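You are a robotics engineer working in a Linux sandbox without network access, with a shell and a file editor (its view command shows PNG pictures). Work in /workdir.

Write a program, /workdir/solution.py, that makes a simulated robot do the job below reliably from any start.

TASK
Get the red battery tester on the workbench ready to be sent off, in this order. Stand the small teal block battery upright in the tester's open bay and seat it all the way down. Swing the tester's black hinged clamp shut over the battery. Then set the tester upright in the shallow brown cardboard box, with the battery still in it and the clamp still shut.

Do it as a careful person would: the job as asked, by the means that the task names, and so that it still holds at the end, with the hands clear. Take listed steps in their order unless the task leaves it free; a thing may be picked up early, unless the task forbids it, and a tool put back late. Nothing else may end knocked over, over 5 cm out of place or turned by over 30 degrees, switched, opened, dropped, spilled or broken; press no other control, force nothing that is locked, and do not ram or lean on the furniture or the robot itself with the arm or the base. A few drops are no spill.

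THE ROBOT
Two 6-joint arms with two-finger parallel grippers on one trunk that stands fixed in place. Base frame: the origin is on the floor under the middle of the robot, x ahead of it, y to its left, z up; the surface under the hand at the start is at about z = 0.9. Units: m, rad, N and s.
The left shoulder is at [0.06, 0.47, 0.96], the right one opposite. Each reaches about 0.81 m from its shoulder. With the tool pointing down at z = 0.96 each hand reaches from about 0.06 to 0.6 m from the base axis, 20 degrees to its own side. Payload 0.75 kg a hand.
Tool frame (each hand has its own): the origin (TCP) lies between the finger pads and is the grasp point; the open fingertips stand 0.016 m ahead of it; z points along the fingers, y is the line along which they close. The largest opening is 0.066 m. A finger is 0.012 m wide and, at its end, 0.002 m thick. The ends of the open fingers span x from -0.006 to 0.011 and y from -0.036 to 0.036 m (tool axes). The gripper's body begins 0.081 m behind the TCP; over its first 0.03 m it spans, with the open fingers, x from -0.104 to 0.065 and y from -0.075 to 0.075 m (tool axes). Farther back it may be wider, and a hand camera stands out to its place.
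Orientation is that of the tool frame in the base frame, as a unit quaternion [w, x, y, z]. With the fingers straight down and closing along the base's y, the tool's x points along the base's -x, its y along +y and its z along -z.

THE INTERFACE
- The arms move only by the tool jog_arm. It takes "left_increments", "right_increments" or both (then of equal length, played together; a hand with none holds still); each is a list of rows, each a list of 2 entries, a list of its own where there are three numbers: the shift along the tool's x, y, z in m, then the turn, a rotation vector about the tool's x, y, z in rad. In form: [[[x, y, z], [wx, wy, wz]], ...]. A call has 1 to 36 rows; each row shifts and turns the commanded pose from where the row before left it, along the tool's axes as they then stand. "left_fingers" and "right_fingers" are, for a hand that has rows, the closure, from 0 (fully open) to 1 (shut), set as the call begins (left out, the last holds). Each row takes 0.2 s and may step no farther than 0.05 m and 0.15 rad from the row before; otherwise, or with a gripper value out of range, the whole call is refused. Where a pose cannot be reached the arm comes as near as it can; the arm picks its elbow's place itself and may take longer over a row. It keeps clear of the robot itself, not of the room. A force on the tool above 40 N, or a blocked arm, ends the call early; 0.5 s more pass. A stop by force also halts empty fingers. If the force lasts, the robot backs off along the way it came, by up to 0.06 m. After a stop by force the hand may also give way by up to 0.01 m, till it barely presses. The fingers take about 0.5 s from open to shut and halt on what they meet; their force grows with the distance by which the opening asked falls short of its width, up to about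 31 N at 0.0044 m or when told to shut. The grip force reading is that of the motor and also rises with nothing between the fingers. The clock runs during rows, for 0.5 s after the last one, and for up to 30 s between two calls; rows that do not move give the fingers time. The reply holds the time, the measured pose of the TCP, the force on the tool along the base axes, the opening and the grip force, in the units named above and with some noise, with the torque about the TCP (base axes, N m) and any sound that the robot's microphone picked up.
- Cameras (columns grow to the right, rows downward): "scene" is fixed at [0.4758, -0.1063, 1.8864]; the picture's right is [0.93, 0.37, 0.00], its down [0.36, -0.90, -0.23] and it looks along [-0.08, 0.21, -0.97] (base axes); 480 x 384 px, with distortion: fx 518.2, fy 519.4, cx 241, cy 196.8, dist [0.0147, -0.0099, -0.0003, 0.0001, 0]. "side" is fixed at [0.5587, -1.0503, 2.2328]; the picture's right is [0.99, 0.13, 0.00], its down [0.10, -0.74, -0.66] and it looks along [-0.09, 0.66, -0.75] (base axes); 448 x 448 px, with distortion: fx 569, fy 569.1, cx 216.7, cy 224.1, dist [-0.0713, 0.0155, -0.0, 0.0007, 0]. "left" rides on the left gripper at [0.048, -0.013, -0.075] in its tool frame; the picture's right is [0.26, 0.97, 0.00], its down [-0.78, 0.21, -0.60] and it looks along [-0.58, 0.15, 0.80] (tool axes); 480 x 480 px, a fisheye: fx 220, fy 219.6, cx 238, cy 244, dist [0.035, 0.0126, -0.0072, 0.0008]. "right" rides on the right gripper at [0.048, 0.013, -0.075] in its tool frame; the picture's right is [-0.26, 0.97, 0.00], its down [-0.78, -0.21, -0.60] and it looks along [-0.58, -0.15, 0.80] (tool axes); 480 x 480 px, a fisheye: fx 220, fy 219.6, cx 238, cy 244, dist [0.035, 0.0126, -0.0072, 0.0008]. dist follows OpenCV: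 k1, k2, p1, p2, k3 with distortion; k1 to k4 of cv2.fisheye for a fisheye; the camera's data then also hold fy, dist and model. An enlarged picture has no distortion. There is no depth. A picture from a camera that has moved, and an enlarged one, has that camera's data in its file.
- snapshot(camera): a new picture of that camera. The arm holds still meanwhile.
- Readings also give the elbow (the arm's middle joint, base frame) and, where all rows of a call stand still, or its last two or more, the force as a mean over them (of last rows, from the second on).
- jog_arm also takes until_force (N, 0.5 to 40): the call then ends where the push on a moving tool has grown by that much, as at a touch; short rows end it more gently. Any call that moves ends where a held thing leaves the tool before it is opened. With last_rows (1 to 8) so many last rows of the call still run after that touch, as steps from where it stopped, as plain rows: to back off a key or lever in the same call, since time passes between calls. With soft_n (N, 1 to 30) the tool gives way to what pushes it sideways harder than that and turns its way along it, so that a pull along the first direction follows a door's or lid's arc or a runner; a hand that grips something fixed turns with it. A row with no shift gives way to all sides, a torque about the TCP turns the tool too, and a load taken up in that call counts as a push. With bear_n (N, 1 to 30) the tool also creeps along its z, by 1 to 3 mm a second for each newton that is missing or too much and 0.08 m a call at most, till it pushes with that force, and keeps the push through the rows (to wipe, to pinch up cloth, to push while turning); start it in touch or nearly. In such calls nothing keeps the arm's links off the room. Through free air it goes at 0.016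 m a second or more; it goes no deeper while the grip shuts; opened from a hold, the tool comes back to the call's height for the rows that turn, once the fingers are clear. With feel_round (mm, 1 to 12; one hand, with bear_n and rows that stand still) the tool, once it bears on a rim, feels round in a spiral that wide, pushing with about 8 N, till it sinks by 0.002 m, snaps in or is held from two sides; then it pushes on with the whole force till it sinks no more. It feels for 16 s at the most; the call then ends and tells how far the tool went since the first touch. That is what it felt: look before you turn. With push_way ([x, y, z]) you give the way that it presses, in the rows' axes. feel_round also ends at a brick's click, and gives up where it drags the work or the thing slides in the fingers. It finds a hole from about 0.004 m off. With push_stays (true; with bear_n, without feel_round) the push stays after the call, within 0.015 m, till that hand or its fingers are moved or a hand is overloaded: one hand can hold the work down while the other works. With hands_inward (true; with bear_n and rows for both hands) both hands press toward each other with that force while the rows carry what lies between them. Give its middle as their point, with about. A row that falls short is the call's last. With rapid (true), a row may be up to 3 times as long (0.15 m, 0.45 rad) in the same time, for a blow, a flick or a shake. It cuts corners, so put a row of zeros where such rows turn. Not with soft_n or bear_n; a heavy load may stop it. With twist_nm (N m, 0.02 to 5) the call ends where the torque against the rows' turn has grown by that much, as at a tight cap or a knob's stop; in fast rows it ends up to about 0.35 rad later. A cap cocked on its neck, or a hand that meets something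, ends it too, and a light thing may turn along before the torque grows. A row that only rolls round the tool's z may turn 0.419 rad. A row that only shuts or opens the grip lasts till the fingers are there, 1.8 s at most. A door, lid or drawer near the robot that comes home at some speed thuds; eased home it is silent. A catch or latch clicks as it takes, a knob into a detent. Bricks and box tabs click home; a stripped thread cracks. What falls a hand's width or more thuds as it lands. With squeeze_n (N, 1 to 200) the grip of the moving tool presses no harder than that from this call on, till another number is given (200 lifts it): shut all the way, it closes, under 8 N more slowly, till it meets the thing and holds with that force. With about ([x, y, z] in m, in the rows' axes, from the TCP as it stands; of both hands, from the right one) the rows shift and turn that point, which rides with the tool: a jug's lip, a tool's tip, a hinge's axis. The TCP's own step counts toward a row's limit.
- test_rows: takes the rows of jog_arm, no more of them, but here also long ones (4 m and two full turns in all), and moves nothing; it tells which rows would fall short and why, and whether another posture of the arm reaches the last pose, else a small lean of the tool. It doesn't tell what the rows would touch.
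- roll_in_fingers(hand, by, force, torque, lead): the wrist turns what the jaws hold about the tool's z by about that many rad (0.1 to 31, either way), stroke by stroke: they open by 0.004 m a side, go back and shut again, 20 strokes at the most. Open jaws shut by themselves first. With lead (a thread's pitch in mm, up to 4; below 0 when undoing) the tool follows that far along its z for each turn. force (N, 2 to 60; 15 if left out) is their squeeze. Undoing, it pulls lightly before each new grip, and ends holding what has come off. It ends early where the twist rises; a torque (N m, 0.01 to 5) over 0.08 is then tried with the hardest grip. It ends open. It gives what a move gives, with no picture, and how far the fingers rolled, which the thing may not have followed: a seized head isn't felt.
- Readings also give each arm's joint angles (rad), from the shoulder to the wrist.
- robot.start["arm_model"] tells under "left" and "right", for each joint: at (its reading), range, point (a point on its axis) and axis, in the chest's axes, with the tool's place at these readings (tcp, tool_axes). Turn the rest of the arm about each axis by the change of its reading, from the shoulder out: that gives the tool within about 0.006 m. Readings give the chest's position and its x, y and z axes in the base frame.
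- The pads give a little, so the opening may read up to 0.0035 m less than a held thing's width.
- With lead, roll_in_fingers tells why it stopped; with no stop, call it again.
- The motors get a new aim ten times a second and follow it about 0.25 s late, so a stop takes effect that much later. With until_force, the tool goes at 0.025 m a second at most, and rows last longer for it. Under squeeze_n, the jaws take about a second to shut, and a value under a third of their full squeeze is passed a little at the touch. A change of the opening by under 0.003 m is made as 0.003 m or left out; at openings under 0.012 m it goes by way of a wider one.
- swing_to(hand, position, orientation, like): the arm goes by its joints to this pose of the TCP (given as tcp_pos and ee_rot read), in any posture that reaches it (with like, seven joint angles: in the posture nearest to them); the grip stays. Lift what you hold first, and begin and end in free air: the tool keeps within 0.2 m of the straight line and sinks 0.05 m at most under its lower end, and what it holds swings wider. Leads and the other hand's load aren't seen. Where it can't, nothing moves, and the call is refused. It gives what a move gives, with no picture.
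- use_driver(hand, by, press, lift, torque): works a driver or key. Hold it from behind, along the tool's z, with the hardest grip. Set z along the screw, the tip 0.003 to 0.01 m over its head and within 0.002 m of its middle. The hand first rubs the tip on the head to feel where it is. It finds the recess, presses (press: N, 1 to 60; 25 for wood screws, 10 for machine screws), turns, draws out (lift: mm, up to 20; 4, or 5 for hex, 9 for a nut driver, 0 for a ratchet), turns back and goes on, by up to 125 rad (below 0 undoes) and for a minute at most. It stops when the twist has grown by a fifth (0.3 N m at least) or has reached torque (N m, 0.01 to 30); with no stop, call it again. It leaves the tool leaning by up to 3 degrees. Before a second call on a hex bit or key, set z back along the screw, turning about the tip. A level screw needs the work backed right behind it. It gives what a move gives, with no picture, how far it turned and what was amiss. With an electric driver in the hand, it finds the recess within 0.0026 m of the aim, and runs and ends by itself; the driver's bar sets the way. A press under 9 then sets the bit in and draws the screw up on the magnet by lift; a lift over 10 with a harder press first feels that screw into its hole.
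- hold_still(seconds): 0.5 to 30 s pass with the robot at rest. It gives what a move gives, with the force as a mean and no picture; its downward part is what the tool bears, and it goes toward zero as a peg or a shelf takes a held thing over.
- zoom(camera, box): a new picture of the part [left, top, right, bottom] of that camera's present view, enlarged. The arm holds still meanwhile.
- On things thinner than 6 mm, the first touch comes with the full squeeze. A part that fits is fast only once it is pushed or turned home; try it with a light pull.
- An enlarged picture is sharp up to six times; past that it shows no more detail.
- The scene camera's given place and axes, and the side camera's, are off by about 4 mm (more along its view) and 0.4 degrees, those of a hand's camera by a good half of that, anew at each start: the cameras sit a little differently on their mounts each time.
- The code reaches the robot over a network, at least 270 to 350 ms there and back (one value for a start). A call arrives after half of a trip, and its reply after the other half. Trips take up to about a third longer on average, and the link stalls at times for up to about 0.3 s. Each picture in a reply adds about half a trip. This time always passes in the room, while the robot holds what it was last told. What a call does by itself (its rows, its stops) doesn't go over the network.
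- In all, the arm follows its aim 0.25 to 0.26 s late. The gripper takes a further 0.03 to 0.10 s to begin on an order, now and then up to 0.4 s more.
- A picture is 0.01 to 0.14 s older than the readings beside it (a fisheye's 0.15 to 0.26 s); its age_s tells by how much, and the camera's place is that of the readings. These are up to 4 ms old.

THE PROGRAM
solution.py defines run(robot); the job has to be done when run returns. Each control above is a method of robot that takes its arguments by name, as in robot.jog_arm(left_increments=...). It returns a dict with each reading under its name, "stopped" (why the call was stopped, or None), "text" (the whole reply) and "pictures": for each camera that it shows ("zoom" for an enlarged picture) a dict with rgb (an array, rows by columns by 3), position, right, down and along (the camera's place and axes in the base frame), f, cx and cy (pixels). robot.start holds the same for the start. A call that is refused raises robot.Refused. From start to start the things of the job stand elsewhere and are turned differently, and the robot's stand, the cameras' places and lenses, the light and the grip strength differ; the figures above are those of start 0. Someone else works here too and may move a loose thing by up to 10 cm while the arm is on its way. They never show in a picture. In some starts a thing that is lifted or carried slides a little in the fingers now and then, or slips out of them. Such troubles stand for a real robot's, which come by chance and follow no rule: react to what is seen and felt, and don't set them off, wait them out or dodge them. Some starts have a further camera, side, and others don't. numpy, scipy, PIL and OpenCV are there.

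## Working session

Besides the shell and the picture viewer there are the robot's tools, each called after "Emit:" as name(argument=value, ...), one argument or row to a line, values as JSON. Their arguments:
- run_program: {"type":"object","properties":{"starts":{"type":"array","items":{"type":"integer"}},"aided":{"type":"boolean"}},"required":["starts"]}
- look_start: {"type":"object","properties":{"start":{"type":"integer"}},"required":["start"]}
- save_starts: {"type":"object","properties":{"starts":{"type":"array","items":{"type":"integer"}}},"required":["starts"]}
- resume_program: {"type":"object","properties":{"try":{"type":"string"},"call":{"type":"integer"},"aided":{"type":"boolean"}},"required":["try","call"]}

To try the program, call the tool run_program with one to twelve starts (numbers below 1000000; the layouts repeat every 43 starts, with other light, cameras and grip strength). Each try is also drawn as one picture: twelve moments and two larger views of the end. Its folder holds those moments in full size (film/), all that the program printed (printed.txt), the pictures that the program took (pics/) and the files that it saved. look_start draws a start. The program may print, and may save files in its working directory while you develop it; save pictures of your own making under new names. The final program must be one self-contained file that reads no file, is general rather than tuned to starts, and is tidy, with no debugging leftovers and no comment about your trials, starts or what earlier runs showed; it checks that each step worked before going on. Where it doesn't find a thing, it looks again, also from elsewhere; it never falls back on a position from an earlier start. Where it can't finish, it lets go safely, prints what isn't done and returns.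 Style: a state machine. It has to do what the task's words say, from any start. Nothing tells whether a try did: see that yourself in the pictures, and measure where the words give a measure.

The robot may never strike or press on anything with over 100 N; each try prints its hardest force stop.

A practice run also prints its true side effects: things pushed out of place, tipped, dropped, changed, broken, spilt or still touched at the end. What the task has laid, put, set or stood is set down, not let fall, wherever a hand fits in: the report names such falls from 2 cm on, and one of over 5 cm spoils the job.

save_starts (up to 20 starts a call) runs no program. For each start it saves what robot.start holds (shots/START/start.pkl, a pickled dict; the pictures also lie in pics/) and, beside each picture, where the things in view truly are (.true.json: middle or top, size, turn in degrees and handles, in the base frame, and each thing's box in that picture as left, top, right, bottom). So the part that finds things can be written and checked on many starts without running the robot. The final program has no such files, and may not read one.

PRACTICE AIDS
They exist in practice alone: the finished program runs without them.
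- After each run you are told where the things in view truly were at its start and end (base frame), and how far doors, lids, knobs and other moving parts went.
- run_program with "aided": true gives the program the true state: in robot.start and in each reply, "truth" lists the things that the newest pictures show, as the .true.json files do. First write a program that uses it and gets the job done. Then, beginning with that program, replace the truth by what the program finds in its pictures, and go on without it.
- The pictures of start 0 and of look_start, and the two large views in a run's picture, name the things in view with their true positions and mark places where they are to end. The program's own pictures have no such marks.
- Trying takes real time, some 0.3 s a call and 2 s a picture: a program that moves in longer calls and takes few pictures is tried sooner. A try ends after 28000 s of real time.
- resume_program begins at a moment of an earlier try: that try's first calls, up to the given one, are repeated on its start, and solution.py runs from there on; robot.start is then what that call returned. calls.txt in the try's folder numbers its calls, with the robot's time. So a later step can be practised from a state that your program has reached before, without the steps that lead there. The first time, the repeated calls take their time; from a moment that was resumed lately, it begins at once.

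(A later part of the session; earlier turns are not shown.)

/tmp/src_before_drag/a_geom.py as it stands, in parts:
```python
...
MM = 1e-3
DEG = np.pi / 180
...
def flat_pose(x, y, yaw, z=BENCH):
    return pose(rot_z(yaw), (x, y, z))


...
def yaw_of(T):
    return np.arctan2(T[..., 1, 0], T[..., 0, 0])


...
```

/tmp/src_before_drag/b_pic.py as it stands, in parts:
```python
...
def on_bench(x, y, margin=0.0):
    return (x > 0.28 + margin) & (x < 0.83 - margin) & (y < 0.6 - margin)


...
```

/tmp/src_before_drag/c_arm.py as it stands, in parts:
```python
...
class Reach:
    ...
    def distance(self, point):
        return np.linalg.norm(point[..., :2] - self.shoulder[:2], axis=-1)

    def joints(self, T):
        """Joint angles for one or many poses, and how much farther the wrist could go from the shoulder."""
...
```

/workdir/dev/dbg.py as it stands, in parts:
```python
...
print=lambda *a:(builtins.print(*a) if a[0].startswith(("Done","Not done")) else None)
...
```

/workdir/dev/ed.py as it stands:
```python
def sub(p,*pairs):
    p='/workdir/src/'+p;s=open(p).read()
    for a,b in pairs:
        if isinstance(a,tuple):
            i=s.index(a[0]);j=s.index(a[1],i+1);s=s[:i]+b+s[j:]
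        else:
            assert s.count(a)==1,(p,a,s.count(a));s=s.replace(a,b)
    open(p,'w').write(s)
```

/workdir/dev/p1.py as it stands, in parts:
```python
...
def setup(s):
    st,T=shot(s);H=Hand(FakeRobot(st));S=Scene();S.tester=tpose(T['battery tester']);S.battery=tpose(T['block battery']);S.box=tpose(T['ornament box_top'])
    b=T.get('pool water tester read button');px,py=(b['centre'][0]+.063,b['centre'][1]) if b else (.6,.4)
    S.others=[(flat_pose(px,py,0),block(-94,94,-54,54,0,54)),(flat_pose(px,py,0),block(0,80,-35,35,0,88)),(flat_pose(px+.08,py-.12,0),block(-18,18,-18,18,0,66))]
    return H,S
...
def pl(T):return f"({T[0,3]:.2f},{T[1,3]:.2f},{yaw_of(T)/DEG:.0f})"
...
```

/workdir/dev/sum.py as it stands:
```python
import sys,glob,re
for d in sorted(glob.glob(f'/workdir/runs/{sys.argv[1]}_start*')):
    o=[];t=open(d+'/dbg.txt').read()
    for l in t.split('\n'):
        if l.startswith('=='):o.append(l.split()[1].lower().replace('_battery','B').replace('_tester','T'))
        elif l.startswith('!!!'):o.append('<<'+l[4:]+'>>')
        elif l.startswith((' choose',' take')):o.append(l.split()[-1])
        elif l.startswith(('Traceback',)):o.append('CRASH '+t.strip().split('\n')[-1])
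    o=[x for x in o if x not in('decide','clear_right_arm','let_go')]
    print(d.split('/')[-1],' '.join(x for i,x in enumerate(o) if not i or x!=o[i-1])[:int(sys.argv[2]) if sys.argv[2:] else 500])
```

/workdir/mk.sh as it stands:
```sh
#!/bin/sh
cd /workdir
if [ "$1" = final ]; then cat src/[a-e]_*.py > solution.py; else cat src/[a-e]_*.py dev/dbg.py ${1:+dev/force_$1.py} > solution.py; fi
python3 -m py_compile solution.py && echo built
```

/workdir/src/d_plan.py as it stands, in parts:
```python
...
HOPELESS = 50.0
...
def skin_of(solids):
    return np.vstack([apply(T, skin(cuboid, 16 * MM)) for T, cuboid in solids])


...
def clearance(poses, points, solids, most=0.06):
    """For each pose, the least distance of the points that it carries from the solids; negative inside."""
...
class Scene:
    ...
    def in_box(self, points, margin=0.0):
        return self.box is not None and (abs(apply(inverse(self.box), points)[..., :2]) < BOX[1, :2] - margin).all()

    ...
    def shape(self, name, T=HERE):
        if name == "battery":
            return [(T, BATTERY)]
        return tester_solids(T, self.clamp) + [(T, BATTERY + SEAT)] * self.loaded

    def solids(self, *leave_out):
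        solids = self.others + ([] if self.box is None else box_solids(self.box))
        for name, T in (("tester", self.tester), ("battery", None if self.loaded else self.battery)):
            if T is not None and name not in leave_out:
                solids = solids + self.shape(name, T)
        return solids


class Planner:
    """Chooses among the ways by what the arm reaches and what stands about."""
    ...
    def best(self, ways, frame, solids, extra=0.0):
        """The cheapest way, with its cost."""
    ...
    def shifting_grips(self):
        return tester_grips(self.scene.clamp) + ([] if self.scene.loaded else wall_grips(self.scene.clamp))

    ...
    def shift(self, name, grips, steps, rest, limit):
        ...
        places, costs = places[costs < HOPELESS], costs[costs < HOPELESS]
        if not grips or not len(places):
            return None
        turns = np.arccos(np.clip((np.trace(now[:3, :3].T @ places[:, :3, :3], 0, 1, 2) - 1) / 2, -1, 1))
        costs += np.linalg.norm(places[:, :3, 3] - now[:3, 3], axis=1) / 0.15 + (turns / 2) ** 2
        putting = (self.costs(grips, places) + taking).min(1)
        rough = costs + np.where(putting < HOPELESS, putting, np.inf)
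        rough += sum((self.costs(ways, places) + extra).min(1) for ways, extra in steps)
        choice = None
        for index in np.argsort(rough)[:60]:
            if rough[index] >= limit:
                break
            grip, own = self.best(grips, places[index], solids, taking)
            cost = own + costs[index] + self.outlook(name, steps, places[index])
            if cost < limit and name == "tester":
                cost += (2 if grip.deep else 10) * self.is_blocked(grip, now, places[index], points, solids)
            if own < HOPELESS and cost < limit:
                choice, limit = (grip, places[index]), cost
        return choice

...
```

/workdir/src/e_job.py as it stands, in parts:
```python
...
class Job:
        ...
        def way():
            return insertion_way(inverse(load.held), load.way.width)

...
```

```bash
cd /workdir/dev; (python3 p1.py > /tmp/p1_old.txt 2>&1 &) ; sleep 8; cat > /tmp/e.py <<'EOF'
from ed import sub
sub('d_plan.py',
('''            grip, own = self.best(grips, places[index], solids, taking)
''','''            rolls = self.hand.reach.joints(np.array([now, places[index]])[:, None] @ held)[0][..., 5]
            grip, own = self.best(grips, places[index], solids, taking + 6 * (np.ptp(rolls, axis=0) > np.pi))
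'''),
('''        choice = None
        for index in np.argsort(rough)''','''        choice, held = None, np.array([way.poses[-1] for way in grips])
        for index in np.argsort(rough)'''))
EOF
python3 - < /tmp/e.py; python3 p1.py > /tmp/p1_new.txt 2>&1; sleep 20; diff <(sed 's/ [0-9]*s$//' /tmp/p1_old.txt) <(sed 's/ [0-9]*s$//' /tmp/p1_new.txt); cat /tmp/p1_new.txt | cut -c1-200
```

```text
17c17
< 14 (0.58,0.23,21) 8 SHIFT h-90t47P (0.55,0.29,150) ins h90t25 0.0 push h180t45 0.0 lift h-90t50P 0.1
---
> 14 (0.58,0.23,21) 8 SHIFT h-90t47P (0.52,0.29,105) 7 BAT h90t40 ins h90t15 1.5 push h180t45 0.0 lift h-90t50P 0.1
31c31
< 28 (0.61,0.12,-15) 155 BAT h90t-30 | 27 TURN h-0t50 (0.52,0.12,15) ins h-0t45 8.0 push h-20t45 0.5 lift h-90t50P 1.3
---
> 28 (0.61,0.12,-15) 155 BAT h-90t20 | 27 TURN h-0t50 (0.52,0.12,15) ins h-0t45 8.0 push h-20t45 0.5 lift h-90t50P 1.3
pushes h-40t15 h-40t30 h-40t45 h-40t60 h-20t15 h-20t30 h-20t45 h-20t60 h-0t15 h-0t30 h-0t45 h-0t60 h20t15 h20t30 h20t45 h20t60 h40t15 h40t30 h40t45 h40t60 h-140t15 h-140t30 h-140t45 h-140t60 h-160t15 
shut_grips h-90t47P h-90t50P h-90t53P h-90t56P h90t-0 h90t5 h90t10 h90t15 h90t20 h90t25 h90t30 h90t35 h90t40 h90t45 h90t50 h90t55 h-90t-0 h-90t5 h-90t10 h-90t15 h-90t20 h-90t25 h-90t30 h-90t35 h-90t40
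0 (0.55,0.14,-27) 13 SHIFT h-0t45 (0.46,0.26,90) 8 BAT h-0t-30 ins h90t20 0.1 push h180t45 0.0 lift h-90t50P 0.4 9s
1 (0.60,0.16,36) 16 SHIFT h-90t50P (0.42,0.19,90) ins h90t25 0.2 push h180t45 0.0 lift h-90t50P 1.0 7s
2 (0.54,0.12,10) 13 SHIFT h-90t50P (0.39,0.15,-30) ins h90t40 4.8 push h-0t45 0.0 lift h-90t50P 0.4 7s
3 (0.53,0.19,-84) | 21 TURN h90t20 (0.44,0.22,-30) ins h90t25 0.0 push h20t45 0.3 lift h-90t50P 0.2 6s
4 (0.45,0.15,-176) | 21 TURN h90t-0 (0.45,0.15,120) ins h90t30 1.9 push h180t45 0.0 lift h-90t50P 0.4 8s
5 (0.41,0.11,9) 8 SHIFT h90t5 (0.41,0.17,-15) 8 BAT h90t-20 ins h90t15 0.3 push h-0t45 0.0 lift h-90t50P 0.4 7s
6 (0.42,0.13,82) ins h90t15 1.9 push h180t45 0.0 lift h-90t50P 0.4 4s
7 (0.57,0.23,2) 12 SHIFT h-0t50 (0.45,0.26,45) ins h90t15 2.0 push h-0t45 0.0 lift h-90t50P 0.4 6s
8 (0.56,0.13,-91) 10 SHIFT h90t35 (0.53,0.22,150) ins h90t35 2.0 push h180t45 0.0 lift h-90t50P 0.4 6s
9 (0.59,0.10,-122) 97 SHIFT h90t35 (0.59,0.19,180) 102 BAT h-0t20 | 26 TURN h90t30 (0.50,0.22,150) ins h90t35 0.2 push h180t45 0.0 lift h-90t50P 2.2 10s
10 (0.51,0.16,-107) | 21 TURN h90t15 (0.45,0.19,-30) ins h90t25 0.2 push h40t45 1.3 lift h-90t50P 0.5 6s
11 (0.60,0.18,169) | 22 TURN h90t45 (0.51,0.21,150) ins h90t45 2.4 push h180t45 0.0 lift h-90t50P 0.4 6s
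12 (0.64,0.19,143) 13 SHIFT h180t45 (0.49,0.34,135) ins h90t35 2.7 push h180t45 0.0 lift h-90t47P 0.5 6s
13 (0.62,0.14,17) 16 SHIFT h-0t50 (0.45,0.29,45) ins h90t20 0.1 push h-0t45 0.0 lift h-90t50P 0.4 6s
14 (0.58,0.23,21) 8 SHIFT h-90t47P (0.52,0.29,105) 7 BAT h90t40 ins h90t15 1.5 push h180t45 0.0 lift h-90t50P 0.1 6s
15 (0.59,0.12,-10) 17 SHIFT h-0t50 (0.41,0.24,15) ins h90t25 0.0 push h-0t45 0.0 lift h-90t50P 0.4 6s
16 (0.46,0.15,55) 12 SHIFT h-0t50 (0.40,0.24,30) ins h90t25 0.0 push h-0t45 0.0 lift h-90t50P 0.4 6s
17 (0.41,0.14,-117) | 21 TURN h90t5 (0.41,0.14,-30) ins h90t25 0.0 push h20t45 0.3 lift h-90t50P 0.4 6s
18 (0.55,0.18,-94) | 21 TURN h90t20 (0.43,0.18,-30) ins h90t25 0.1 push h20t60 1.6 lift h-90t50P 0.4 6s
19 (0.62,0.26,19) 12 SHIFT h-0t50 (0.44,0.23,0) 55 BAT h-0t-30 ins h90t15 0.3 push h-0t45 0.0 lift h-90t50P 0.1 5s
20 (0.50,0.09,133) 52 BAT h-0t-10 | 27 TURN h-90t25 (0.50,0.09,90) ins h180t30 7.6 push h180t45 0.0 lift h-90t50P 3.0 7s
21 (0.47,0.15,153) | 21 TURN h90t-0 (0.47,0.15,120) ins h90t25 0.0 push h180t45 0.0 lift h-90t50P 0.4 6s
22 (0.43,0.16,-73) 64 BAT h-0t10 | 21 TURN h90t5 (0.43,0.16,-30) ins h90t20 0.1 push h-0t45 0.0 lift h-90t50P 0.4 7s
23 (0.39,0.13,166) | 21 TURN h90t-0 (0.39,0.16,120) ins h90t15 2.2 push h180t45 0.0 lift h-90t50P 0.4 6s
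24 (0.57,0.21,95) ins h180t30 7.7 push h180t45 0.0 lift h-90t50P 0.4 5s
25 (0.63,0.18,148) 14 SHIFT h180t45 (0.51,0.30,135) 8 BAT h-90t40 ins h90t25 0.5 push h180t45 0.0 lift h-90t47P 0.5 7s
26 (0.46,0.11,117) ins h90t15 2.3 push h180t45 0.0 lift h-90t50P 3.0 4s
27 (0.46,0.22,175) 8 BAT h-0t-10 | 21 TURN h90t-0 (0.46,0.22,120) ins h90t25 0.0 push h180t45 0.0 lift h-90t50P 0.2 6s
28 (0.61,0.12,-15) 155 BAT h-90t20 | 27 TURN h-0t50 (0.52,0.12,15) ins h-0t45 8.0 push h-20t45 0.5 lift h-90t50P 1.3 7s
29 (0.46,0.07,-5) 13 SHIFT h-90t50P (0.40,0.19,0) ins h90t20 4.1 push h-0t45 0.0 lift h-90t50P 4.2 7s
30 (0.42,0.10,84) 10 SHIFT h-90t50P (0.42,0.10,120) 100 BAT h90t-20 ins h90t25 0.1 push h180t45 0.0 lift h-90t50P 1.0 6s
31 (0.65,0.20,-151) 12 SHIFT h90t35 (0.53,0.32,150) 62 BAT h90t-30 ins h90t15 0.6 push h180t45 0.0 lift h-90t47P 0.5 7s
32 (0.53,0.16,1) 7 SHIFT h-90t50P (0.47,0.28,45) ins h90t15 0.5 push h-0t45 0.0 lift h-90t50P 0.2 6s
33 (0.59,0.20,1) | 23 TURN h-0t50 (0.47,0.23,45) ins h-0t30 7.1 push h-0t45 0.0 lift h-90t47P 0.8 7s
34 (0.58,0.30,-97) | 21 TURN h90t15 (0.52,0.30,165) ins h90t25 0.0 push h40t45 1.6 lift h-90t50P 0.1 5s
35 (0.42,0.11,-24) 70 SHIFT h-90t50P (0.42,0.20,-30) ins h90t35 0.2 push h-0t45 0.0 lift h-90t50P 3.0 7s
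36 (0.40,0.14,-172) | 21 TURN h90t-0 (0.40,0.17,120) ins h90t25 0.0 push h180t45 0.0 lift h-90t50P 0.2 6s
37 (0.56,0.12,-159) | 21 TURN h90t25 (0.50,0.18,135) ins h90t30 0.1 push h160t60 1.6 lift h-90t50P 0.4 6s
38 (0.55,0.10,-144) 14 SHIFT h90t25 (0.46,0.13,135) ins h90t25 0.1 push h180t45 0.0 lift h-90t50P 3.0 7s
39 (0.55,0.11,-50) 16 SHIFT h-0t50 (0.40,0.20,15) 8 BAT h-0t10 ins h90t20 0.1 push h-0t45 0.0 lift h-90t50P 0.7 8s
40 (0.64,0.23,94) 13 SHIFT h-90t50P (0.52,0.23,120) 9 BAT h90t-20 ins h90t15 0.7 push h180t45 0.0 lift h-90t47P 0.7 6s
41 (0.43,0.11,-175) 8 BAT h-0t-10 | 22 TURN h90t-0 (0.43,0.17,135) ins h90t20 0.1 push h180t45 0.0 lift h-90t50P 0.4 7s
42 (0.52,0.12,83) 11 SHIFT h-90t50P (0.46,0.30,105) ins h90t15 1.5 push h180t30 0.1 lift h-90t50P 3.0 7s
```

```bash
cd /workdir; ./mk.sh drag
```

```text
built
```

Emit:
run_program(
  starts=[13,31,8],
  aided=true,
)

```text
start 13: the program ran to its end; ended at 783 s after 339 calls; force stops 0; side effects: none; picture: runs/044_start13/film.png
truly, at the start (base frame, m): block battery middle [0.405, 0.181, 0.924], turned -71.0 degrees; battery tester bay top [0.65, 0.173, 0.93], turned -73.0 degrees; battery tester contact clamp middle [0.639, 0.212, 1.016], turned to 115.0 degrees (shut 0.0, open 115.0); battery tester middle [0.625, 0.14, 0.939], turned 17.0 degrees; ornament box top [0.555, -0.08, 0.904], turned -1.0 degrees; ornament box middle [0.555, -0.08, 0.93], turned -1.0 degrees; pool water tester read button middle [0.537, 0.4, 0.943], slid to -0.0 (shut 0.0, open 0.004)
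truly, at the end (base frame, m): block battery middle [0.405, 0.181, 0.924], turned -71.0 degrees; battery tester bay top [0.715, 0.227, 0.93], turned -66.0 degrees; battery tester contact clamp middle [0.699, 0.264, 1.016], turned to 115.0 degrees (shut 0.0, open 115.0); battery tester middle [0.694, 0.191, 0.939], turned 24.0 degrees; ornament box top [0.555, -0.08, 0.904], turned -1.0 degrees; empty can middle [0.4, -0.5, 0.961], turned -90.0 degrees; pool water tester read button middle [0.537, 0.4, 0.943], slid to -0.0 (shut 0.0, open 0.004); pool water tester light cap middle [0.637, 0.4, 0.973], turned to -0.0 degrees (shut 0.0, open 110.0)
truly, parts that move: battery tester contact clamp turns from 0 (shut) to 115 (open) degrees: 115 at the start, 115 to 115 on the way, 115 at the end; pool water tester read button slides from 0 (shut) to 4 (open) mm: -0 at the start, -0 to -0 on the way, -0 at the end; battery tester test button slides from 0 (shut) to 4 (open) mm: -0 at the start, -0 to -0 on the way, -0 at the end; pool water tester light cap turns from 0 (shut) to 110 (open) degrees: -0 at the start, -0 to -0 on the way, -0 at the end; battery drawer slides from 0 (shut) to 400 (open) mm: 0 at the start, 0 to 0 on the way, 0 at the end; pool test drawer slides from 0 (shut) to 400 (open) mm: 0 at the start, 0 to 0 on the way, 0 at the end; date label printer power switch turns from 0 (shut) to 36 (open) degrees: -0 at the start, -0 to -0 on the way, -0 at the end
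Not done: seating the battery in the bay; shutting the clamp; setting the tester in the box

start 31: the program ran to its end; ended at 373 s after 203 calls; force stops 0; side effects: none; picture: runs/044_start31/film.png
truly, at the start (base frame, m): block battery middle [0.48, 0.195, 0.924], turned 101.0 degrees; battery tester bay top [0.635, 0.159, 0.93], turned 119.0 degrees; battery tester contact clamp middle [0.654, 0.124, 1.016], turned to 115.0 degrees (shut 0.0, open 115.0); battery tester middle [0.652, 0.197, 0.939], turned -151.0 degrees; ornament box top [0.55, -0.05, 0.904], turned -180.0 degrees; empty can middle [0.45, -0.45, 0.961], turned -90.0 degrees; battery tester test button middle [0.612, 0.199, 0.938], slid to -0.0 (shut 0.0, open 0.004); ornament box middle [0.55, -0.05, 0.93], turned -180.0 degrees; pool water tester read button middle [0.587, 0.45, 0.943], slid to -0.0 (shut 0.0, open 0.004)
truly, at the end (base frame, m): block battery middle [0.483, -0.021, 0.958], turned 48.0 degrees; battery tester bay top [0.485, -0.022, 0.934], turned -43.0 degrees; battery tester contact clamp middle [0.489, -0.025, 0.988], turned to 1.2 degrees (shut 0.0, open 115.0); battery tester middle [0.48, -0.064, 0.943], turned 47.0 degrees; ornament box top [0.55, -0.05, 0.904], turned -180.0 degrees; empty can middle [0.45, -0.45, 0.961], turned -90.0 degrees; battery tester test button middle [0.52, -0.054, 0.942], slid to -0.0 (shut 0.0, open 0.004); ornament box middle [0.55, -0.05, 0.93], turned -180.0 degrees
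truly, parts that move: battery tester contact clamp turns from 0 (shut) to 115 (open) degrees: 115 at the start, 1.2 to 115 on the way, 1.2 at the end; battery tester test button slides from 0 (shut) to 4 (open) mm: -0 at the start, -0 to -0 on the way, -0 at the end; pool water tester read button slides from 0 (shut) to 4 (open) mm: -0 at the start, -0 to -0 on the way, -0 at the end; pool water tester light cap turns from 0 (shut) to 110 (open) degrees: -0 at the start, -0 to -0 on the way, -0 at the end; battery drawer slides from 0 (shut) to 400 (open) mm: 0 at the start, 0 to 0 on the way, 0 at the end; date label printer power switch turns from 0 (shut) to 36 (open) degrees: -0 at the start, -0 to -0 on the way, -0 at the end; pool test drawer slides from 0 (shut) to 400 (open) mm: 0 at the start, 0 to 0 on the way, 0 at the end; date label printer print button slides from 0 (shut) to 4 (open) mm: -0 at the start, -0 to -0 on the way, -0 at the end
Done.

start 8: the program ran to its end; ended at 317 s after 172 calls; force stops 0; side effects: none; picture: runs/044_start8/film.png
truly, at the start (base frame, m): block battery middle [0.365, 0.186, 0.924], turned 162.0 degrees; battery tester bay top [0.587, 0.099, 0.93], turned 179.0 degrees; battery tester contact clamp middle [0.627, 0.098, 1.016], turned to 115.0 degrees (shut 0.0, open 115.0); battery tester middle [0.563, 0.134, 0.939], turned -91.0 degrees; ornament box top [0.5, -0.1, 0.904], turned 180.0 degrees; ornament box middle [0.5, -0.1, 0.93], turned 180.0 degrees; battery tester test button middle [0.54, 0.1, 0.938], slid to -0.0 (shut 0.0, open 0.004); pool water tester read button middle [0.537, 0.4, 0.943], slid to -0.0 (shut 0.0, open 0.004); pool water tester middle [0.6, 0.4,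 0.922], turned -90.0 degrees; pool water tester light cap middle [0.637, 0.4, 0.973], turned to -0.0 degrees (shut 0.0, open 110.0)
truly, at the end (base frame, m): block battery middle [0.431, -0.075, 0.958], turned 50.0 degrees; battery tester bay top [0.433, -0.077, 0.934], turned -40.0 degrees; battery tester contact clamp middle [0.437, -0.08, 0.988], turned to 1.3 degrees (shut 0.0, open 115.0); battery tester middle [0.431, -0.119, 0.943], turned 50.0 degrees; ornament box top [0.5, -0.1, 0.904], turned 180.0 degrees; empty can middle [0.4, -0.5, 0.961], turned -90.0 degrees; pool water tester read button middle [0.537, 0.4, 0.943], slid to -0.0 (shut 0.0, open 0.004); battery tester test button middle [0.469, -0.107, 0.942], slid to -0.0 (shut 0.0, open 0.004); ornament box middle [0.5, -0.1, 0.93], turned 180.0 degrees; pool water tester light cap middle [0.637, 0.4, 0.973], turned to -0.0 degrees (shut 0.0, open 110.0); pool water tester middle [0.6, 0.4, 0.922], turned -90.0 degrees
truly, parts that move: battery tester contact clamp turns from 0 (shut) to 115 (open) degrees: 115 at the start, 1.3 to 115 on the way, 1.3 at the end; battery tester test button slides from 0 (shut) to 4 (open) mm: -0 at the start, -0 to -0 on the way, -0 at the end; pool water tester read button slides from 0 (shut) to 4 (open) mm: -0 at the start, -0 to -0 on the way, -0 at the end; pool water tester light cap turns from 0 (shut) to 110 (open) degrees: -0 at the start, -0 to -0 on the way, -0 at the end; battery drawer slides from 0 (shut) to 400 (open) mm: 0 at the start, 0 to 0 on the way, 0 at the end; pool test drawer slides from 0 (shut) to 400 (open) mm: 0 at the start, 0 to 0 on the way, 0 at the end; date label printer power switch turns from 0 (shut) to 36 (open) degrees: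 -0 at the start, -0 to -0 on the way, -0 at the end; date label printer print button slides from 0 (shut) to 4 (open) mm: -0 at the start, -0 to -0 on the way, -0 at the end
Done.
```

```bash
cd /workdir; python3 dev/sum.py 044 1500; for s in 13 31 8; do echo "--- $s"; grep -B1 -A13 "== DRAG" runs/044_start$s/dbg.txt | head -40 | cut -c1-190; done
```

```text
044_start13 survey <<FORCED drag>> drag <<the tester is not seen standing where it was>> survey drag <<the fingers did not get round the tester>> survey drag survey drag survey drag survey drag survey <<the tester is hard to get at>> survey takeB <<no way to do the step from here>> survey takeB <<no way to do the step from here>> survey takeB <<no way to do the step from here>> survey takeB <<no way to do the step from here>> survey takeB <<no way to do the step from here>> survey takeB <<no way to do the step from here>> survey takeB <<no way to do the step from here>> survey takeB <<no way to do the step from here>> survey takeB <<no way to do the step from here>> withdraw
044_start31 survey <<FORCED drag>> drag survey shift h90t-0 takeB h90t40 <<the battery does not sit right in the fingers>> survey takeB h90t40 seatB inspect shut_clamp h140t60 inspect shift h90t35 inspect takeT h-90t47P boxT inspect withdraw
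044_start8 survey <<FORCED drag>> drag <<the tester has moved>> survey shift h90t50 inspect takeB h90t25 seatB inspect shut_clamp h20t45 inspect shift h90t15 inspect takeT h-90t47P boxT inspect withdraw
--- 13
 drag h-20t38 [-0.046 -0.004  0.03 ] [-0.0424  0.0424 -0.    ]
== DRAG T(629,141,0.0 y16 l0.0) B(409,183,0.0 y-72 l0.0) cl115 loadedFalse dq[-0 -0 -0 2 -2 6] off[-2 2 -0]
   search_tester #16 0.92 0.92 430 (629,142,0.3 y16 l0.0)
   .17 t38 n10 p[547 126 82] e[-1 -1 -2] q[-8 7]15 s76 F21 op0/13 t[708 187 39]24/0 a[405 181 24]-71/0 cl115  
   refit_tester #18 0.01 0.05 12 (615,143,-15.0 y26 l5.0)
   search_tester None
!!! the tester is not seen standing where it was
== LET_GO T(629,141,0.0 y16 l0.0) B(409,183,0.0 y-72 l0.0) cl115 loadedFalse dq[-0 -0 -0 2 -2 6] off[-2 2 -0]
   .19 t42 n8 p[516 128 125] e[-1 -0 -7] q[37 -4]5 s78 F14 op0/14 t[708 187 39]24/0 a[405 181 24]-71/0 cl115  
== SURVEY T(629,141,0.0 y16 l0.0) B(409,183,0.0 y-72 l0.0) cl115 loadedFalse dq[-0 -0 -0 2 -2 6] off[-2 2 -0]
   .20 t45 n11 p[365 264 287] e[0 3 7] q[23 5]9 s52 F8 op66/0 t[708 187 39]24/0 a[405 181 24]-71/0 cl115  
   .22 t48 n8 p[365 261 278] e[-1 -0 -1] q[23 -6]5 s70 F21 op66/0 t[708 187 39]24/0 a[405 181 24]-71/0 cl115  
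   search_tester #24 0.69 0.69 320 (711,189,-0.0 y24 l0.1)
   search_tester None
   search_tester #21 0.99 0.99 113 (722,182,-11.8 y22 l3.7)
--
== DECIDE T(712,188,0.0 y24 l0.0) B(409,183,0.0 y-73 l0.0) cl115 loadedFalse dq[-0 -0 -0 2 -2 7] off[-2 2 -0]
== DRAG T(712,188,0.0 y24 l0.0) B(409,183,0.0 y-73 l0.0) cl115 loadedFalse dq[-0 -0 -0 2 -2 7] off[-2 2 -0]
   search_tester #36 0.69 0.69 320 (711,189,-0.0 y24 l0.2)
   .37 t86 n12 p[629 179 79] e[0 1 0] q[-5 -9]7 s76 F8 op0/16 t[708 187 39]24/0 a[405 181 24]-71/0 cl115  
   refit_tester #38 0.96 0.96 195 (713,188,0.2 y24 l0.2)
   .39 t88 n5 p[648 171 59] e[-0 -1 0] q[-5 6]5 s62 F23 op0/16 t[708 187 39]24/0 a[405 181 24]-71/0 cl115  
   refit_tester #40 0.89 0.89 136 (713,189,-1.0 y25 l0.2)
   .41 t91 n5 p[665 167 50] e[1 -2 6] q[-9 -3]10 s50 F25 op0/16 t[712 186 39]26/0 a[405 181 24]-71/0 cl115  
   .42 t92 n3 p[666 168 49] e[2 -1 6] q[-13 -22]6 s51 F20 op0/16 t[712 186 39]26/0 a[405 181 24]-71/0 cl115  
   .43 t94 n3 p[666 169 49] e[2 0 6] q[-19 -25]13 s50 F16 op0/16 t[712 186 39]26/0 a[405 181 24]-71/0 cl115  
   .44 t95 n3 p[664 168 49] e[0 -0 6] q[-26 -26]14 s51 F19 op0/16 t[712 186 39]26/0 a[405 181 24]-71/0 cl115  
   .45 t97 n3 p[664 168 49] e[0 -0 6] q[-33 -30]13 s50 F14 op0/16 t[712 187 39]26/0 a[405 181 24]-71/0 cl115  
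!!! the fingers did not get round the tester
== LET_GO T(713,189,0.0 y25 l0.0) B(409,183,0.0 y-73 l0.0) cl115 loadedFalse dq[-0 -0 0 2 -2 7] off[-2 3 1]
   .46 t100 n8 p[627 181 60] e[-3 3 -35] q[43 -16]8 s73 F24 op0/16 t[686 193 39]19/0 a[405 181 24]-71/0 cl115  
--
== DECIDE T(690,194,0.0 y19 l0.0) B(408,185,0.0 y-71 l0.0) cl115 loadedFalse dq[-0 -0 0 2 -2 7] off[-2 4 -0]
== DRAG T(690,194,0.0 y19 l0.0) B(408,185,0.0 y-71 l0.0) cl115 loadedFalse dq[-0 -0 0 2 -2 7] off[-2 4 -0]
   search_tester #63 0.72 0.72 334 (689,194,-0.2 y19 l0.1)
   .64 t146 n16 p[625 173 77] e[-0 1 -2] q[-6 -11]9 s74 F8 op0/16 t[686 193 39]19/0 a[405 181 24]-71/0 cl115  
   refit_tester #65 0.86 0.86 299 (690,193,0.7 y19 l0.0)
   .66 t149 n5 p[640 158 59] e[1 -1 0] q[-2 -3]14 s60 F22 op0/16 t[686 193 39]19/0 a[405 181 24]-71/0 cl115  
   refit_tester #67 0.80 0.80 268 (690,193,-0.9 y19 l0.3)
   .68 t152 n5 p[651 148 49] e[-0 -0 5] q[-10 -2]13 s51 F24 op0/16 t[687 192 39]20/0 a[405 181 24]-71/0 cl115  
--- 31
 drag h160t45 [-0.046 -0.004  0.03 ] [-0.0364  0.0166 -0.    ]
== DRAG T(650,200,0.0 y-151 l0.0) B(477,198,0.0 y100 l0.0) cl115 loadedFalse dq[0 -0 -0 -1 1 -5] off[1 1 0]
   search_tester #17 0.89 0.89 366 (650,200,0.8 y-151 l0.3)
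   .18 t41 n6 p[644 220 71] e[-0 1 -8] q[41 -8]7 s62 F27 op0/26 t[652 197 39]-151/0 a[480 195 24]101/0 cl115  
   refit_tester #19 0.82 0.82 274 (650,201,0.2 y-151 l0.8)
   .20 t43 n5 p[663 221 66] e[-1 -1 7] q[-8 12]7 s50 F25 op0/25 t[652 197 39]-151/0 a[480 195 24]101/0 cl115  
   .21 t44 n3 p[665 221 59] e[1 -1 -0] q[-4 3]8 s48 F25 op0/26 t[652 197 39]-151/0 a[480 195 24]101/0 cl115  
   refit_tester #22 0.82 0.82 207 (650,200,-0.5 y-151 l0.1)
   .23 t47 n5 p[682 223 49] e[2 -1 5] q[-6 -6]17 s40 F27 op0/25 t[653 197 39]-151/0 a[480 195 24]101/0 cl115  
   .24 t48 n1 p[681 224 49] e[2 0 5] q[-10 -21]10 s42 F25 op0/26 t[653 197 39]-151/0 a[480 195 24]101/0 cl115  
   .25 t49 n1 p[681 226 48] e[1 2 5] q[-18 -14]17 s42 F8 op0/26 t[653 198 39]-151/0 a[480 195 24]101/0 cl115  
   .26 t50 n1 p[680 226 49] e[0 2 5] q[-18 -22]13 s39 F20 op0/26 t[651 198 39]-150/0 a[480 195 24]101/0 cl115  
   .27 t51 n1 p[681 226 48] e[1 1 5] q[-27 -33]16 s42 F26 op0/25 t[652 197 39]-151/0 a[480 195 24]101/0 cl115  
   .28 t53 n5 p[683 219 48] e[2 -6 24] q[-53 -48]18 s45 F35 op0/26 t[652 197 39]-151/0 a[480 195 24]101/0 cl115  
   .29 t56 n10 p[644 238 48] e[-3 2 0] q[-30 -31]15 s87 F25 op0/26 t[652 197 39]-151/0 a[480 195 24]101/0 cl115  
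--- 8
 drag h-0t20 [-0.046 -0.038  0.03 ] [-0.0333  0.0221 -0.    ]
== DRAG T(564,135,0.0 y-91 l0.0) B(364,187,0.0 y162 l0.0) cl115 loadedFalse dq[-0 0 0 -0 0 2] off[-0 -0 -0]
   search_tester #16 0.93 0.93 425 (564,135,0.8 y-91 l0.0)
   .17 t39 n10 p[529 203 90] e[1 1 -3] q[-1 -0]5 s48 F26 op0/26 t[662 148 39]-101/0 a[365 186 24]162/0 cl115  
   refit_tester #18 0.32 0.32 51 (593,128,-20.1 y-98 l14.1)
   search_tester #18 0.97 0.97 188 (663,150,-2.9 y-101 l0.5)
!!! the tester has moved
== LET_GO T(664,149,0.0 y-101 l0.0) B(364,187,0.0 y162 l0.0) cl115 loadedFalse dq[-1 -0 0 0 0 1] off[-1 -1 0]
== SURVEY T(664,149,0.0 y-101 l0.0) B(364,187,0.0 y162 l0.0) cl115 loadedFalse dq[-1 -0 0 0 0 1] off[-1 -1 0]
   .19 t46 n23 p[365 262 281] e[-0 1 1] q[-14 13]8 s57 F22 op66/0 t[662 148 39]-101/0 a[365 186 24]162/0 cl115  
   .21 t49 n8 p[365 262 280] e[-1 1 0] q[25 -10]10 s71 F24 op66/0 t[662 148 39]-101/0 a[365 186 24]162/0 cl115  
   search_tester #23 0.93 0.93 431 (663,150,0.8 y-102 l0.1)
   search_tester #24 0.30 0.30 134 (677,210,-0.4 y-118 l0.1)
   search_tester #20 0.97 0.97 354 (658,146,4.3 y-101 l0.5)
   search_tester #22 0.96 0.96 323 (662,147,-1.4 y-102 l1.6)
```

View /workdir/runs/044_start13/film.png

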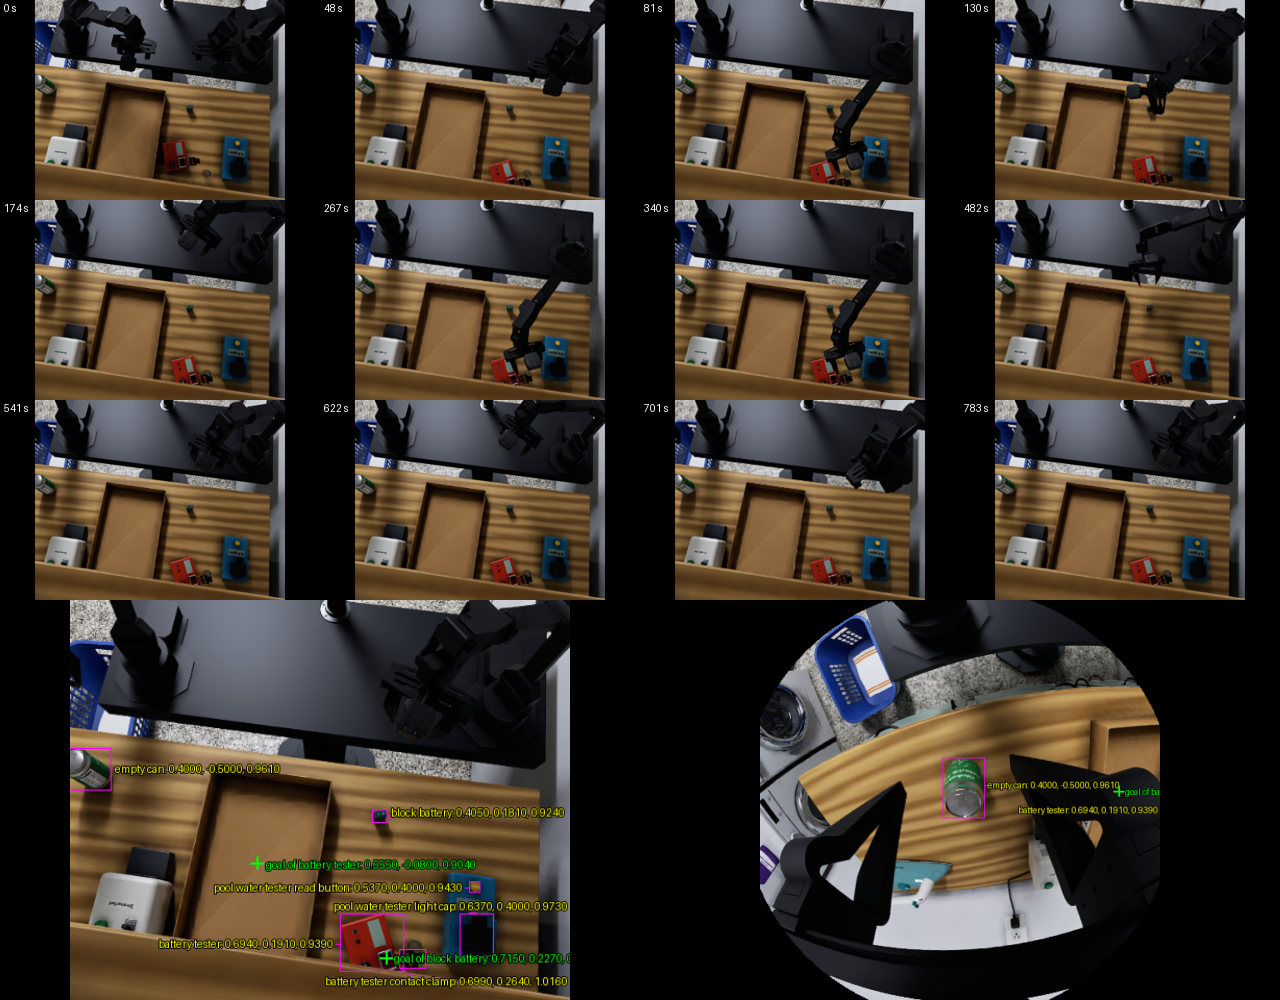

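```bash
cd /workdir; awk '/== DRAG/{f=1} /== SURVEY/{f=0} f' runs/044_start13/dbg.txt | grep -v -E "search_tester|refit" | tail -n +14 | cut -c1-150; grep -A18 "== DRAG" runs/044_start31/dbg.txt | tail -6 | cut -c1-150; grep find_obst runs/044_start13/dbg.txt | tail -2
```

```text
!!! the fingers did not get round the tester
== LET_GO T(713,189,0.0 y25 l0.0) B(409,183,0.0 y-73 l0.0) cl115 loadedFalse dq[-0 -0 0 2 -2 7] off[-2 3 1]
   .46 t100 n8 p[627 181 60] e[-3 3 -35] q[43 -16]8 s73 F24 op0/16 t[686 193 39]19/0 a[405 181 24]-71/0 cl115  
== DRAG T(690,194,0.0 y19 l0.0) B(408,185,0.0 y-71 l0.0) cl115 loadedFalse dq[-0 -0 0 2 -2 7] off[-2 4 -0]
   .64 t146 n16 p[625 173 77] e[-0 1 -2] q[-6 -11]9 s74 F8 op0/16 t[686 193 39]19/0 a[405 181 24]-71/0 cl115  
   .66 t149 n5 p[640 158 59] e[1 -1 0] q[-2 -3]14 s60 F22 op0/16 t[686 193 39]19/0 a[405 181 24]-71/0 cl115  
   .68 t152 n5 p[651 148 49] e[-0 -0 5] q[-10 -2]13 s51 F24 op0/16 t[687 192 39]20/0 a[405 181 24]-71/0 cl115  
   .69 t153 n1 p[652 147 49] e[1 -2 5] q[-11 -12]12 s50 F22 op0/16 t[687 192 39]20/0 a[405 181 24]-71/0 cl115  
   .70 t154 n1 p[653 148 48] e[2 -1 5] q[-17 -23]15 s52 F25 op0/16 t[687 192 39]20/0 a[405 181 24]-71/0 cl115  
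   .71 t155 n1 p[652 150 49] e[1 1 5] q[-24 -10]14 s51 F17 op0/16 t[687 192 39]20/0 a[405 181 24]-71/0 cl115  
   .72 t156 n1 p[652 150 49] e[1 1 5] q[-31 -25]5 s51 F20 op0/15 t[687 192 39]20/0 a[405 181 24]-71/0 cl115  
   .73 t158 n5 p[656 147 48] e[4 -2 25] q[-56 -44]14 s54 F34 op0/16 t[687 192 39]20/0 a[405 181 24]-71/0 cl115  
   .74 t162 n15 p[612 132 19] e[4 20 -30] q[8 -23]13 s82 F23 op0/16 t[688 192 39]21/0 a[405 181 24]-71/0 cl115  
   .75 t165 n10 p[590 127 68] e[-11 -13 -25] q[41 -1]10 s77 F9 op0/16 t[688 192 39]21/0 a[405 181 24]-71/0 cl115  
== DRAG T(692,194,0.0 y20 l0.0) B(408,186,0.0 y-72 l0.0) cl115 loadedFalse dq[-0 -0 0 2 -2 7] off[-2 6 -0]
   .93 t211 n13 p[627 172 77] e[-1 1 -2] q[-2 -3]8 s72 F17 op0/15 t[688 192 39]21/0 a[405 181 24]-71/0 cl115  
   .95 t214 n5 p[642 158 59] e[-1 -0 0] q[-3 -3]17 s59 F23 op0/16 t[688 192 39]21/0 a[405 181 24]-71/0 cl115  
   .97 t216 n5 p[654 148 49] e[-0 -0 5] q[-11 -3]17 s49 F22 op0/15 t[689 191 39]21/0 a[405 181 24]-71/0 cl115  
   .98 t217 n1 p[656 147 49] e[2 -1 5] q[-13 -9]13 s48 F21 op0/15 t[689 191 39]21/0 a[405 181 24]-71/0 cl115  
   .99 t218 n1 p[656 147 48] e[1 -1 5] q[-18 -26]7 s49 F23 op0/15 t[689 191 39]21/0 a[405 181 24]-71/0 cl115  
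   .100 t220 n1 p[655 147 48] e[1 -1 5] q[-24 -25]11 s49 F17 op0/15 t[689 191 39]21/0 a[405 181 24]-71/0 cl115  
   .101 t221 n1 p[653 148 49] e[-1 0 5] q[-34 -22]5 s49 F16 op0/15 t[689 191 39]21/0 a[405 181 24]-71/0 cl115  
   .102 t223 n5 p[658 146 48] e[5 -2 25] q[-57 -41]9 s52 F33 op0/14 t[689 191 39]21/0 a[405 181 24]-71/0 cl115  
   .103 t227 n16 p[616 132 19] e[6 22 -30] q[8 -22]10 s79 F24 op0/15 t[690 191 39]22/0 a[405 181 24]-71/0 cl115  
   .104 t230 n10 p[593 125 68] e[-12 -16 -25] q[41 1]15 s74 F9 op0/15 t[690 191 39]22/0 a[405 181 24]-71/0 cl115  
== DRAG T(693,193,0.0 y21 l0.0) B(407,186,0.0 y-72 l0.0) cl115 loadedFalse dq[-0 -0 0 2 -2 7] off[-2 6 0]
   .122 t276 n15 p[628 169 78] e[-2 1 -1] q[-7 3]16 s70 F21 op0/16 t[690 191 39]22/0 a[405 181 24]-71/0 cl115  
   .124 t278 n5 p[647 155 59] e[2 -1 0] q[0 -11]21 s55 F24 op0/16 t[690 191 39]22/0 a[405 181 24]-71/0 cl115  
   .125 t280 n1 p[643 156 52] e[-1 0 -7] q[40 -16]16 s58 F27 op0/15 t[690 191 39]22/0 a[405 181 24]-71/0 cl115  
   .126 t281 n3 p[645 156 55] e[0 -0 -4] q[47 -5]9 s57 F9 op0/16 t[690 191 39]22/0 a[405 181 24]-71/0 cl115  
   .127 t282 n1 p[644 156 60] e[-0 -0 1] q[46 -5]11 s57 F8 op0/16 t[690 191 39]22/0 a[405 181 24]-71/0 cl115  
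   .129 t286 n5 p[656 147 51] e[-1 1 7] q[-6 6]9 s47 F24 op0/16 t[690 191 39]22/0 a[405 181 24]-71/0 cl115  
   .130 t287 n3 p[659 145 49] e[2 -1 5] q[-7 -6]7 s45 F25 op0/16 t[690 191 39]22/0 a[405 181 24]-71/0 cl115  
   .131 t288 n1 p[659 145 49] e[2 -1 5] q[-7 -35]10 s44 F16 op0/15 t[690 191 39]22/0 a[405 181 24]-71/0 cl115  
   .132 t289 n1 p[658 145 49] e[1 -2 5] q[-9 -35]8 s46 F23 op0/16 t[690 191 39]22/0 a[405 181 24]-71/0 cl115  
   .133 t291 n1 p[657 145 49] e[-0 -1 6] q[-19 -37]10 s46 F12 op0/16 t[690 191 39]22/0 a[405 181 24]-71/0 cl115  
   .134 t293 n5 p[661 145 49] e[4 -0 25] q[-49 -41]10 s50 F32 op0/16 t[690 191 39]22/0 a[405 181 24]-71/0 cl115  
   .135 t297 n16 p[615 127 19] e[2 18 -30] q[13 -19]14 s78 F22 op0/15 t[691 192 39]22/0 a[405 181 24]-71/0 cl115  
   .136 t300 n10 p[594 123 74] e[-9 -13 -19] q[38 0]10 s72 F9 op0/16 t[691 192 39]22/0 a[405 181 24]-71/0 cl115  
== DRAG T(694,193,0.0 y22 l0.0) B(407,186,0.0 y-71 l0.0) cl115 loadedFalse dq[-0 -0 0 2 -2 7] off[-2 5 0]
   .154 t345 n13 p[629 166 70] e[-1 -2 -9] q[37 -10]7 s68 F25 op0/16 t[691 192 39]22/0 a[405 181 24]-71/0 cl115  
   .156 t348 n5 p[646 156 65] e[0 1 6] q[-6 2]15 s55 F23 op0/15 t[691 192 39]22/0 a[405 181 24]-71/0 cl115  
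   .157 t349 n3 p[646 155 58] e[-0 -0 -1] q[-8 -6]7 s57 F5 op0/16 t[691 192 39]22/0 a[405 181 24]-71/0 cl115  
   .159 t353 n5 p[660 147 48] e[2 0 5] q[-6 -8]13 s43 F27 op0/16 t[692 191 39]23/0 a[405 181 24]-71/0 cl115  
   .160 t354 n1 p[661 145 48] e[2 -1 5] q[6 -35]17 s44 F23 op0/16 t[692 191 39]23/0 a[405 181 24]-71/0 cl115  
   .161 t355 n1 p[658 146 48] e[-0 0 5] q[1 -22]12 s47 F5 op0/16 t[692 191 39]23/0 a[405 181 24]-71/0 cl115  
   .162 t356 n1 p[658 146 48] e[-0 -0 5] q[-25 -7]5 s45 F25 op0/16 t[693 190 39]23/0 a[405 181 24]-71/0 cl115  
   .163 t358 n1 p[659 144 48] e[0 -2 5] q[-28 -19]9 s44 F19 op0/16 t[693 190 39]23/0 a[405 181 24]-71/0 cl115  
   .164 t360 n5 p[664 144 48] e[5 -0 25] q[-54 -41]12 s48 F33 op0/16 t[693 190 39]23/0 a[405 181 24]-71/0 cl115  
   .165 t364 n15 p[618 126 18] e[2 17 -30] q[8 -17]11 s76 F18 op0/16 t[694 191 39]24/0 a[405 181 24]-71/0 cl115  
   .166 t367 n10 p[598 121 69] e[-9 -13 -23] q[43 -2]4 s70 F9 op0/16 t[694 191 39]24/0 a[405 181 24]-71/0 cl115  
   .29 t56 n10 p[644 238 48] e[-3 2 0] q[-30 -31]15 s87 F25 op0/26 t[652 197 39]-151/0 a[480 195 24]101/0 cl115  
   .30 t59 n10 p[627 238 70] e[-2 2 -51] q[41 -1]14 s78 F8 op0/26 t[645 199 39]-149/0 a[480 195 24]101/0 cl115  
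== SURVEY T(650,200,0.0 y-151 l0.0) B(477,198,0.0 y100 l0.0) cl115 loadedFalse dq[0 0 -0 -1 1 -4] off[1 4 0]
   .31 t63 n15 p[303 196 289] e[-2 4 9] q[25 -8]9 s52 F9 op66/0 t[645 199 39]-149/0 a[480 195 24]101/0 cl115  
   .33 t66 n8 p[305 193 276] e[1 1 -4] q[22 -10]9 s72 F22 op66/0 t[645 199 39]-149/0 a[480 195 24]101/0 cl115  
   search_tester #35 0.91 0.91 374 (644,203,1.0 y-150 l0.3)
   find_obstacles [702 286 32 20 60] [604 404 100 64 60] [742 470 34 6 60] [780 488 16 16 60] [780 514 6 20 60] [680 280 12 8 72] [608 396 56 96 96] [575 433 10 5 72] [770 478 6 6 96] [740 492 12 4 96] [770 498 6 6 96] [790 496 4 6 84] [780 514 6 20 96] [604 379 94 42 132] [525 397 12 4 108] [738 492 12 2 132]
   find_obstacles [702 287 32 19 60] [604 404 100 64 60] [742 484 20 6 60] [768 492 8 4 60] [778 518 6 18 60] [680 280 12 8 72] [608 396 56 96 96] [575 433 10 5 72] [740 492 12 4 96] [778 518 6 18 96] [604 379 94 42 132] [525 397 12 4 108] [738 492 12 2 132]
```

```bash
cd /workdir/dev; cat > mc1.py <<'EOF'
from p1 import *
rng=np.random.default_rng(0);P=None;tot=0;bad=[]
for s in range(43):
    H,S=setup(s)
    if P is None:P=Planner(H,S);P.hand,P.scene=H,S;G=P.shifting_grips();pts=skin_of(S.shape('tester'));print(H.reach.shoulder,H.reach.upper,H.reach.lower,H.reach.hand,H.reach.limits)
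    P.hand,P.scene=H,S;P.least_gap,P.least_room=0.0,5*MM;T0=S.tester;n=b=0
    for k in range(600):
        a=rng.normal(10,45)*DEG;d=rng.uniform(.06,.1)
        T=flat_pose(T0[0,3]+d*np.cos(a),T0[1,3]+d*np.sin(a),yaw_of(T0)+rng.uniform(-10,10)*DEG)
        if not on_bench(*T[:2,3],.07) or clearance(T,pts,S.solids('tester'))[0]<2*MM or S.in_box(T[:3,3]):continue
        S.tester=T;c=P.best(G,T,S.solids('tester'))[1];n+=1;tot+=1
        if c>=HOPELESS:
            b+=1;c2=P.best(G,T,[])[1];c3=P.best(G,T,S.solids('tester','battery'))[1];bad.append((s,T,'far' if c2>=HOPELESS else 'battery' if c3<HOPELESS else 'crowded'))
        if n>=40:break
    if b:print(s,pl(T0),n,b,' '.join(f"{w[0]}{H.reach.distance(T[:3,3])*1e3:.0f}" for q,T,w in bad if q==s),flush=True)
print(len(bad),tot);pickle.dump(bad,open('/tmp/bad.pkl','wb'))
EOF
time python3 mc1.py; grep -n -A4 "^def on_bench" ../src/*.py
```

```text
[0.0599 0.4701 0.96  ] 0.30583645956621974 0.2999971499864624 0.19971374514539553 [[-3.0543  3.0543]
 [-1.8151  1.2217]
 [ 0.0349  3.1067]
 [-1.6     1.6   ]
 [ 0.25    2.1991]
 [-3.0543  3.0543]]
1 (0.60,0.16,36) 40 16 c692 c698 c705 c686 c683 c689 c686 c699 c695 c691 c677 c675 c677 c675 c702 c674
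3 (0.53,0.19,-84) 40 1 c628
8 (0.56,0.13,-91) 40 5 c695 c691 c689 c664 c669
10 (0.51,0.16,-107) 40 1 c635
13 (0.62,0.14,17) 40 25 f718 f732 f723 f725 f736 f723 c709 c678 f725 f725 f718 f716 f744 c695 f719 f718 f725 c693 f714 c686 f714 c702 f713 f730 f738
16 (0.46,0.15,55) 40 1 f596
18 (0.55,0.18,-94) 40 1 c652
28 (0.61,0.12,-15) 40 8 f746 f734 c700 f745 c708 f734 f737 f737
31 (0.65,0.20,-151) 40 14 f729 f724 f725 f732 f736 f737 f741 f738 f741 f720 f744 f745 f741 f743
33 (0.59,0.20,1) 40 1 c686
73 1711
../src/b_pic.py:420:def on_bench(x, y, margin=0.0):
../src/b_pic.py-421-    return (x > 0.28 + margin) & (x < 0.83 - margin) & (y < 0.6 - margin)
../src/b_pic.py-422-
../src/b_pic.py-423-
../src/b_pic.py-424-def search_tester(picture, clamp=None, loaded=False):
real	0m4.860s
user	0m4.807s
sys	0m0.156s
```

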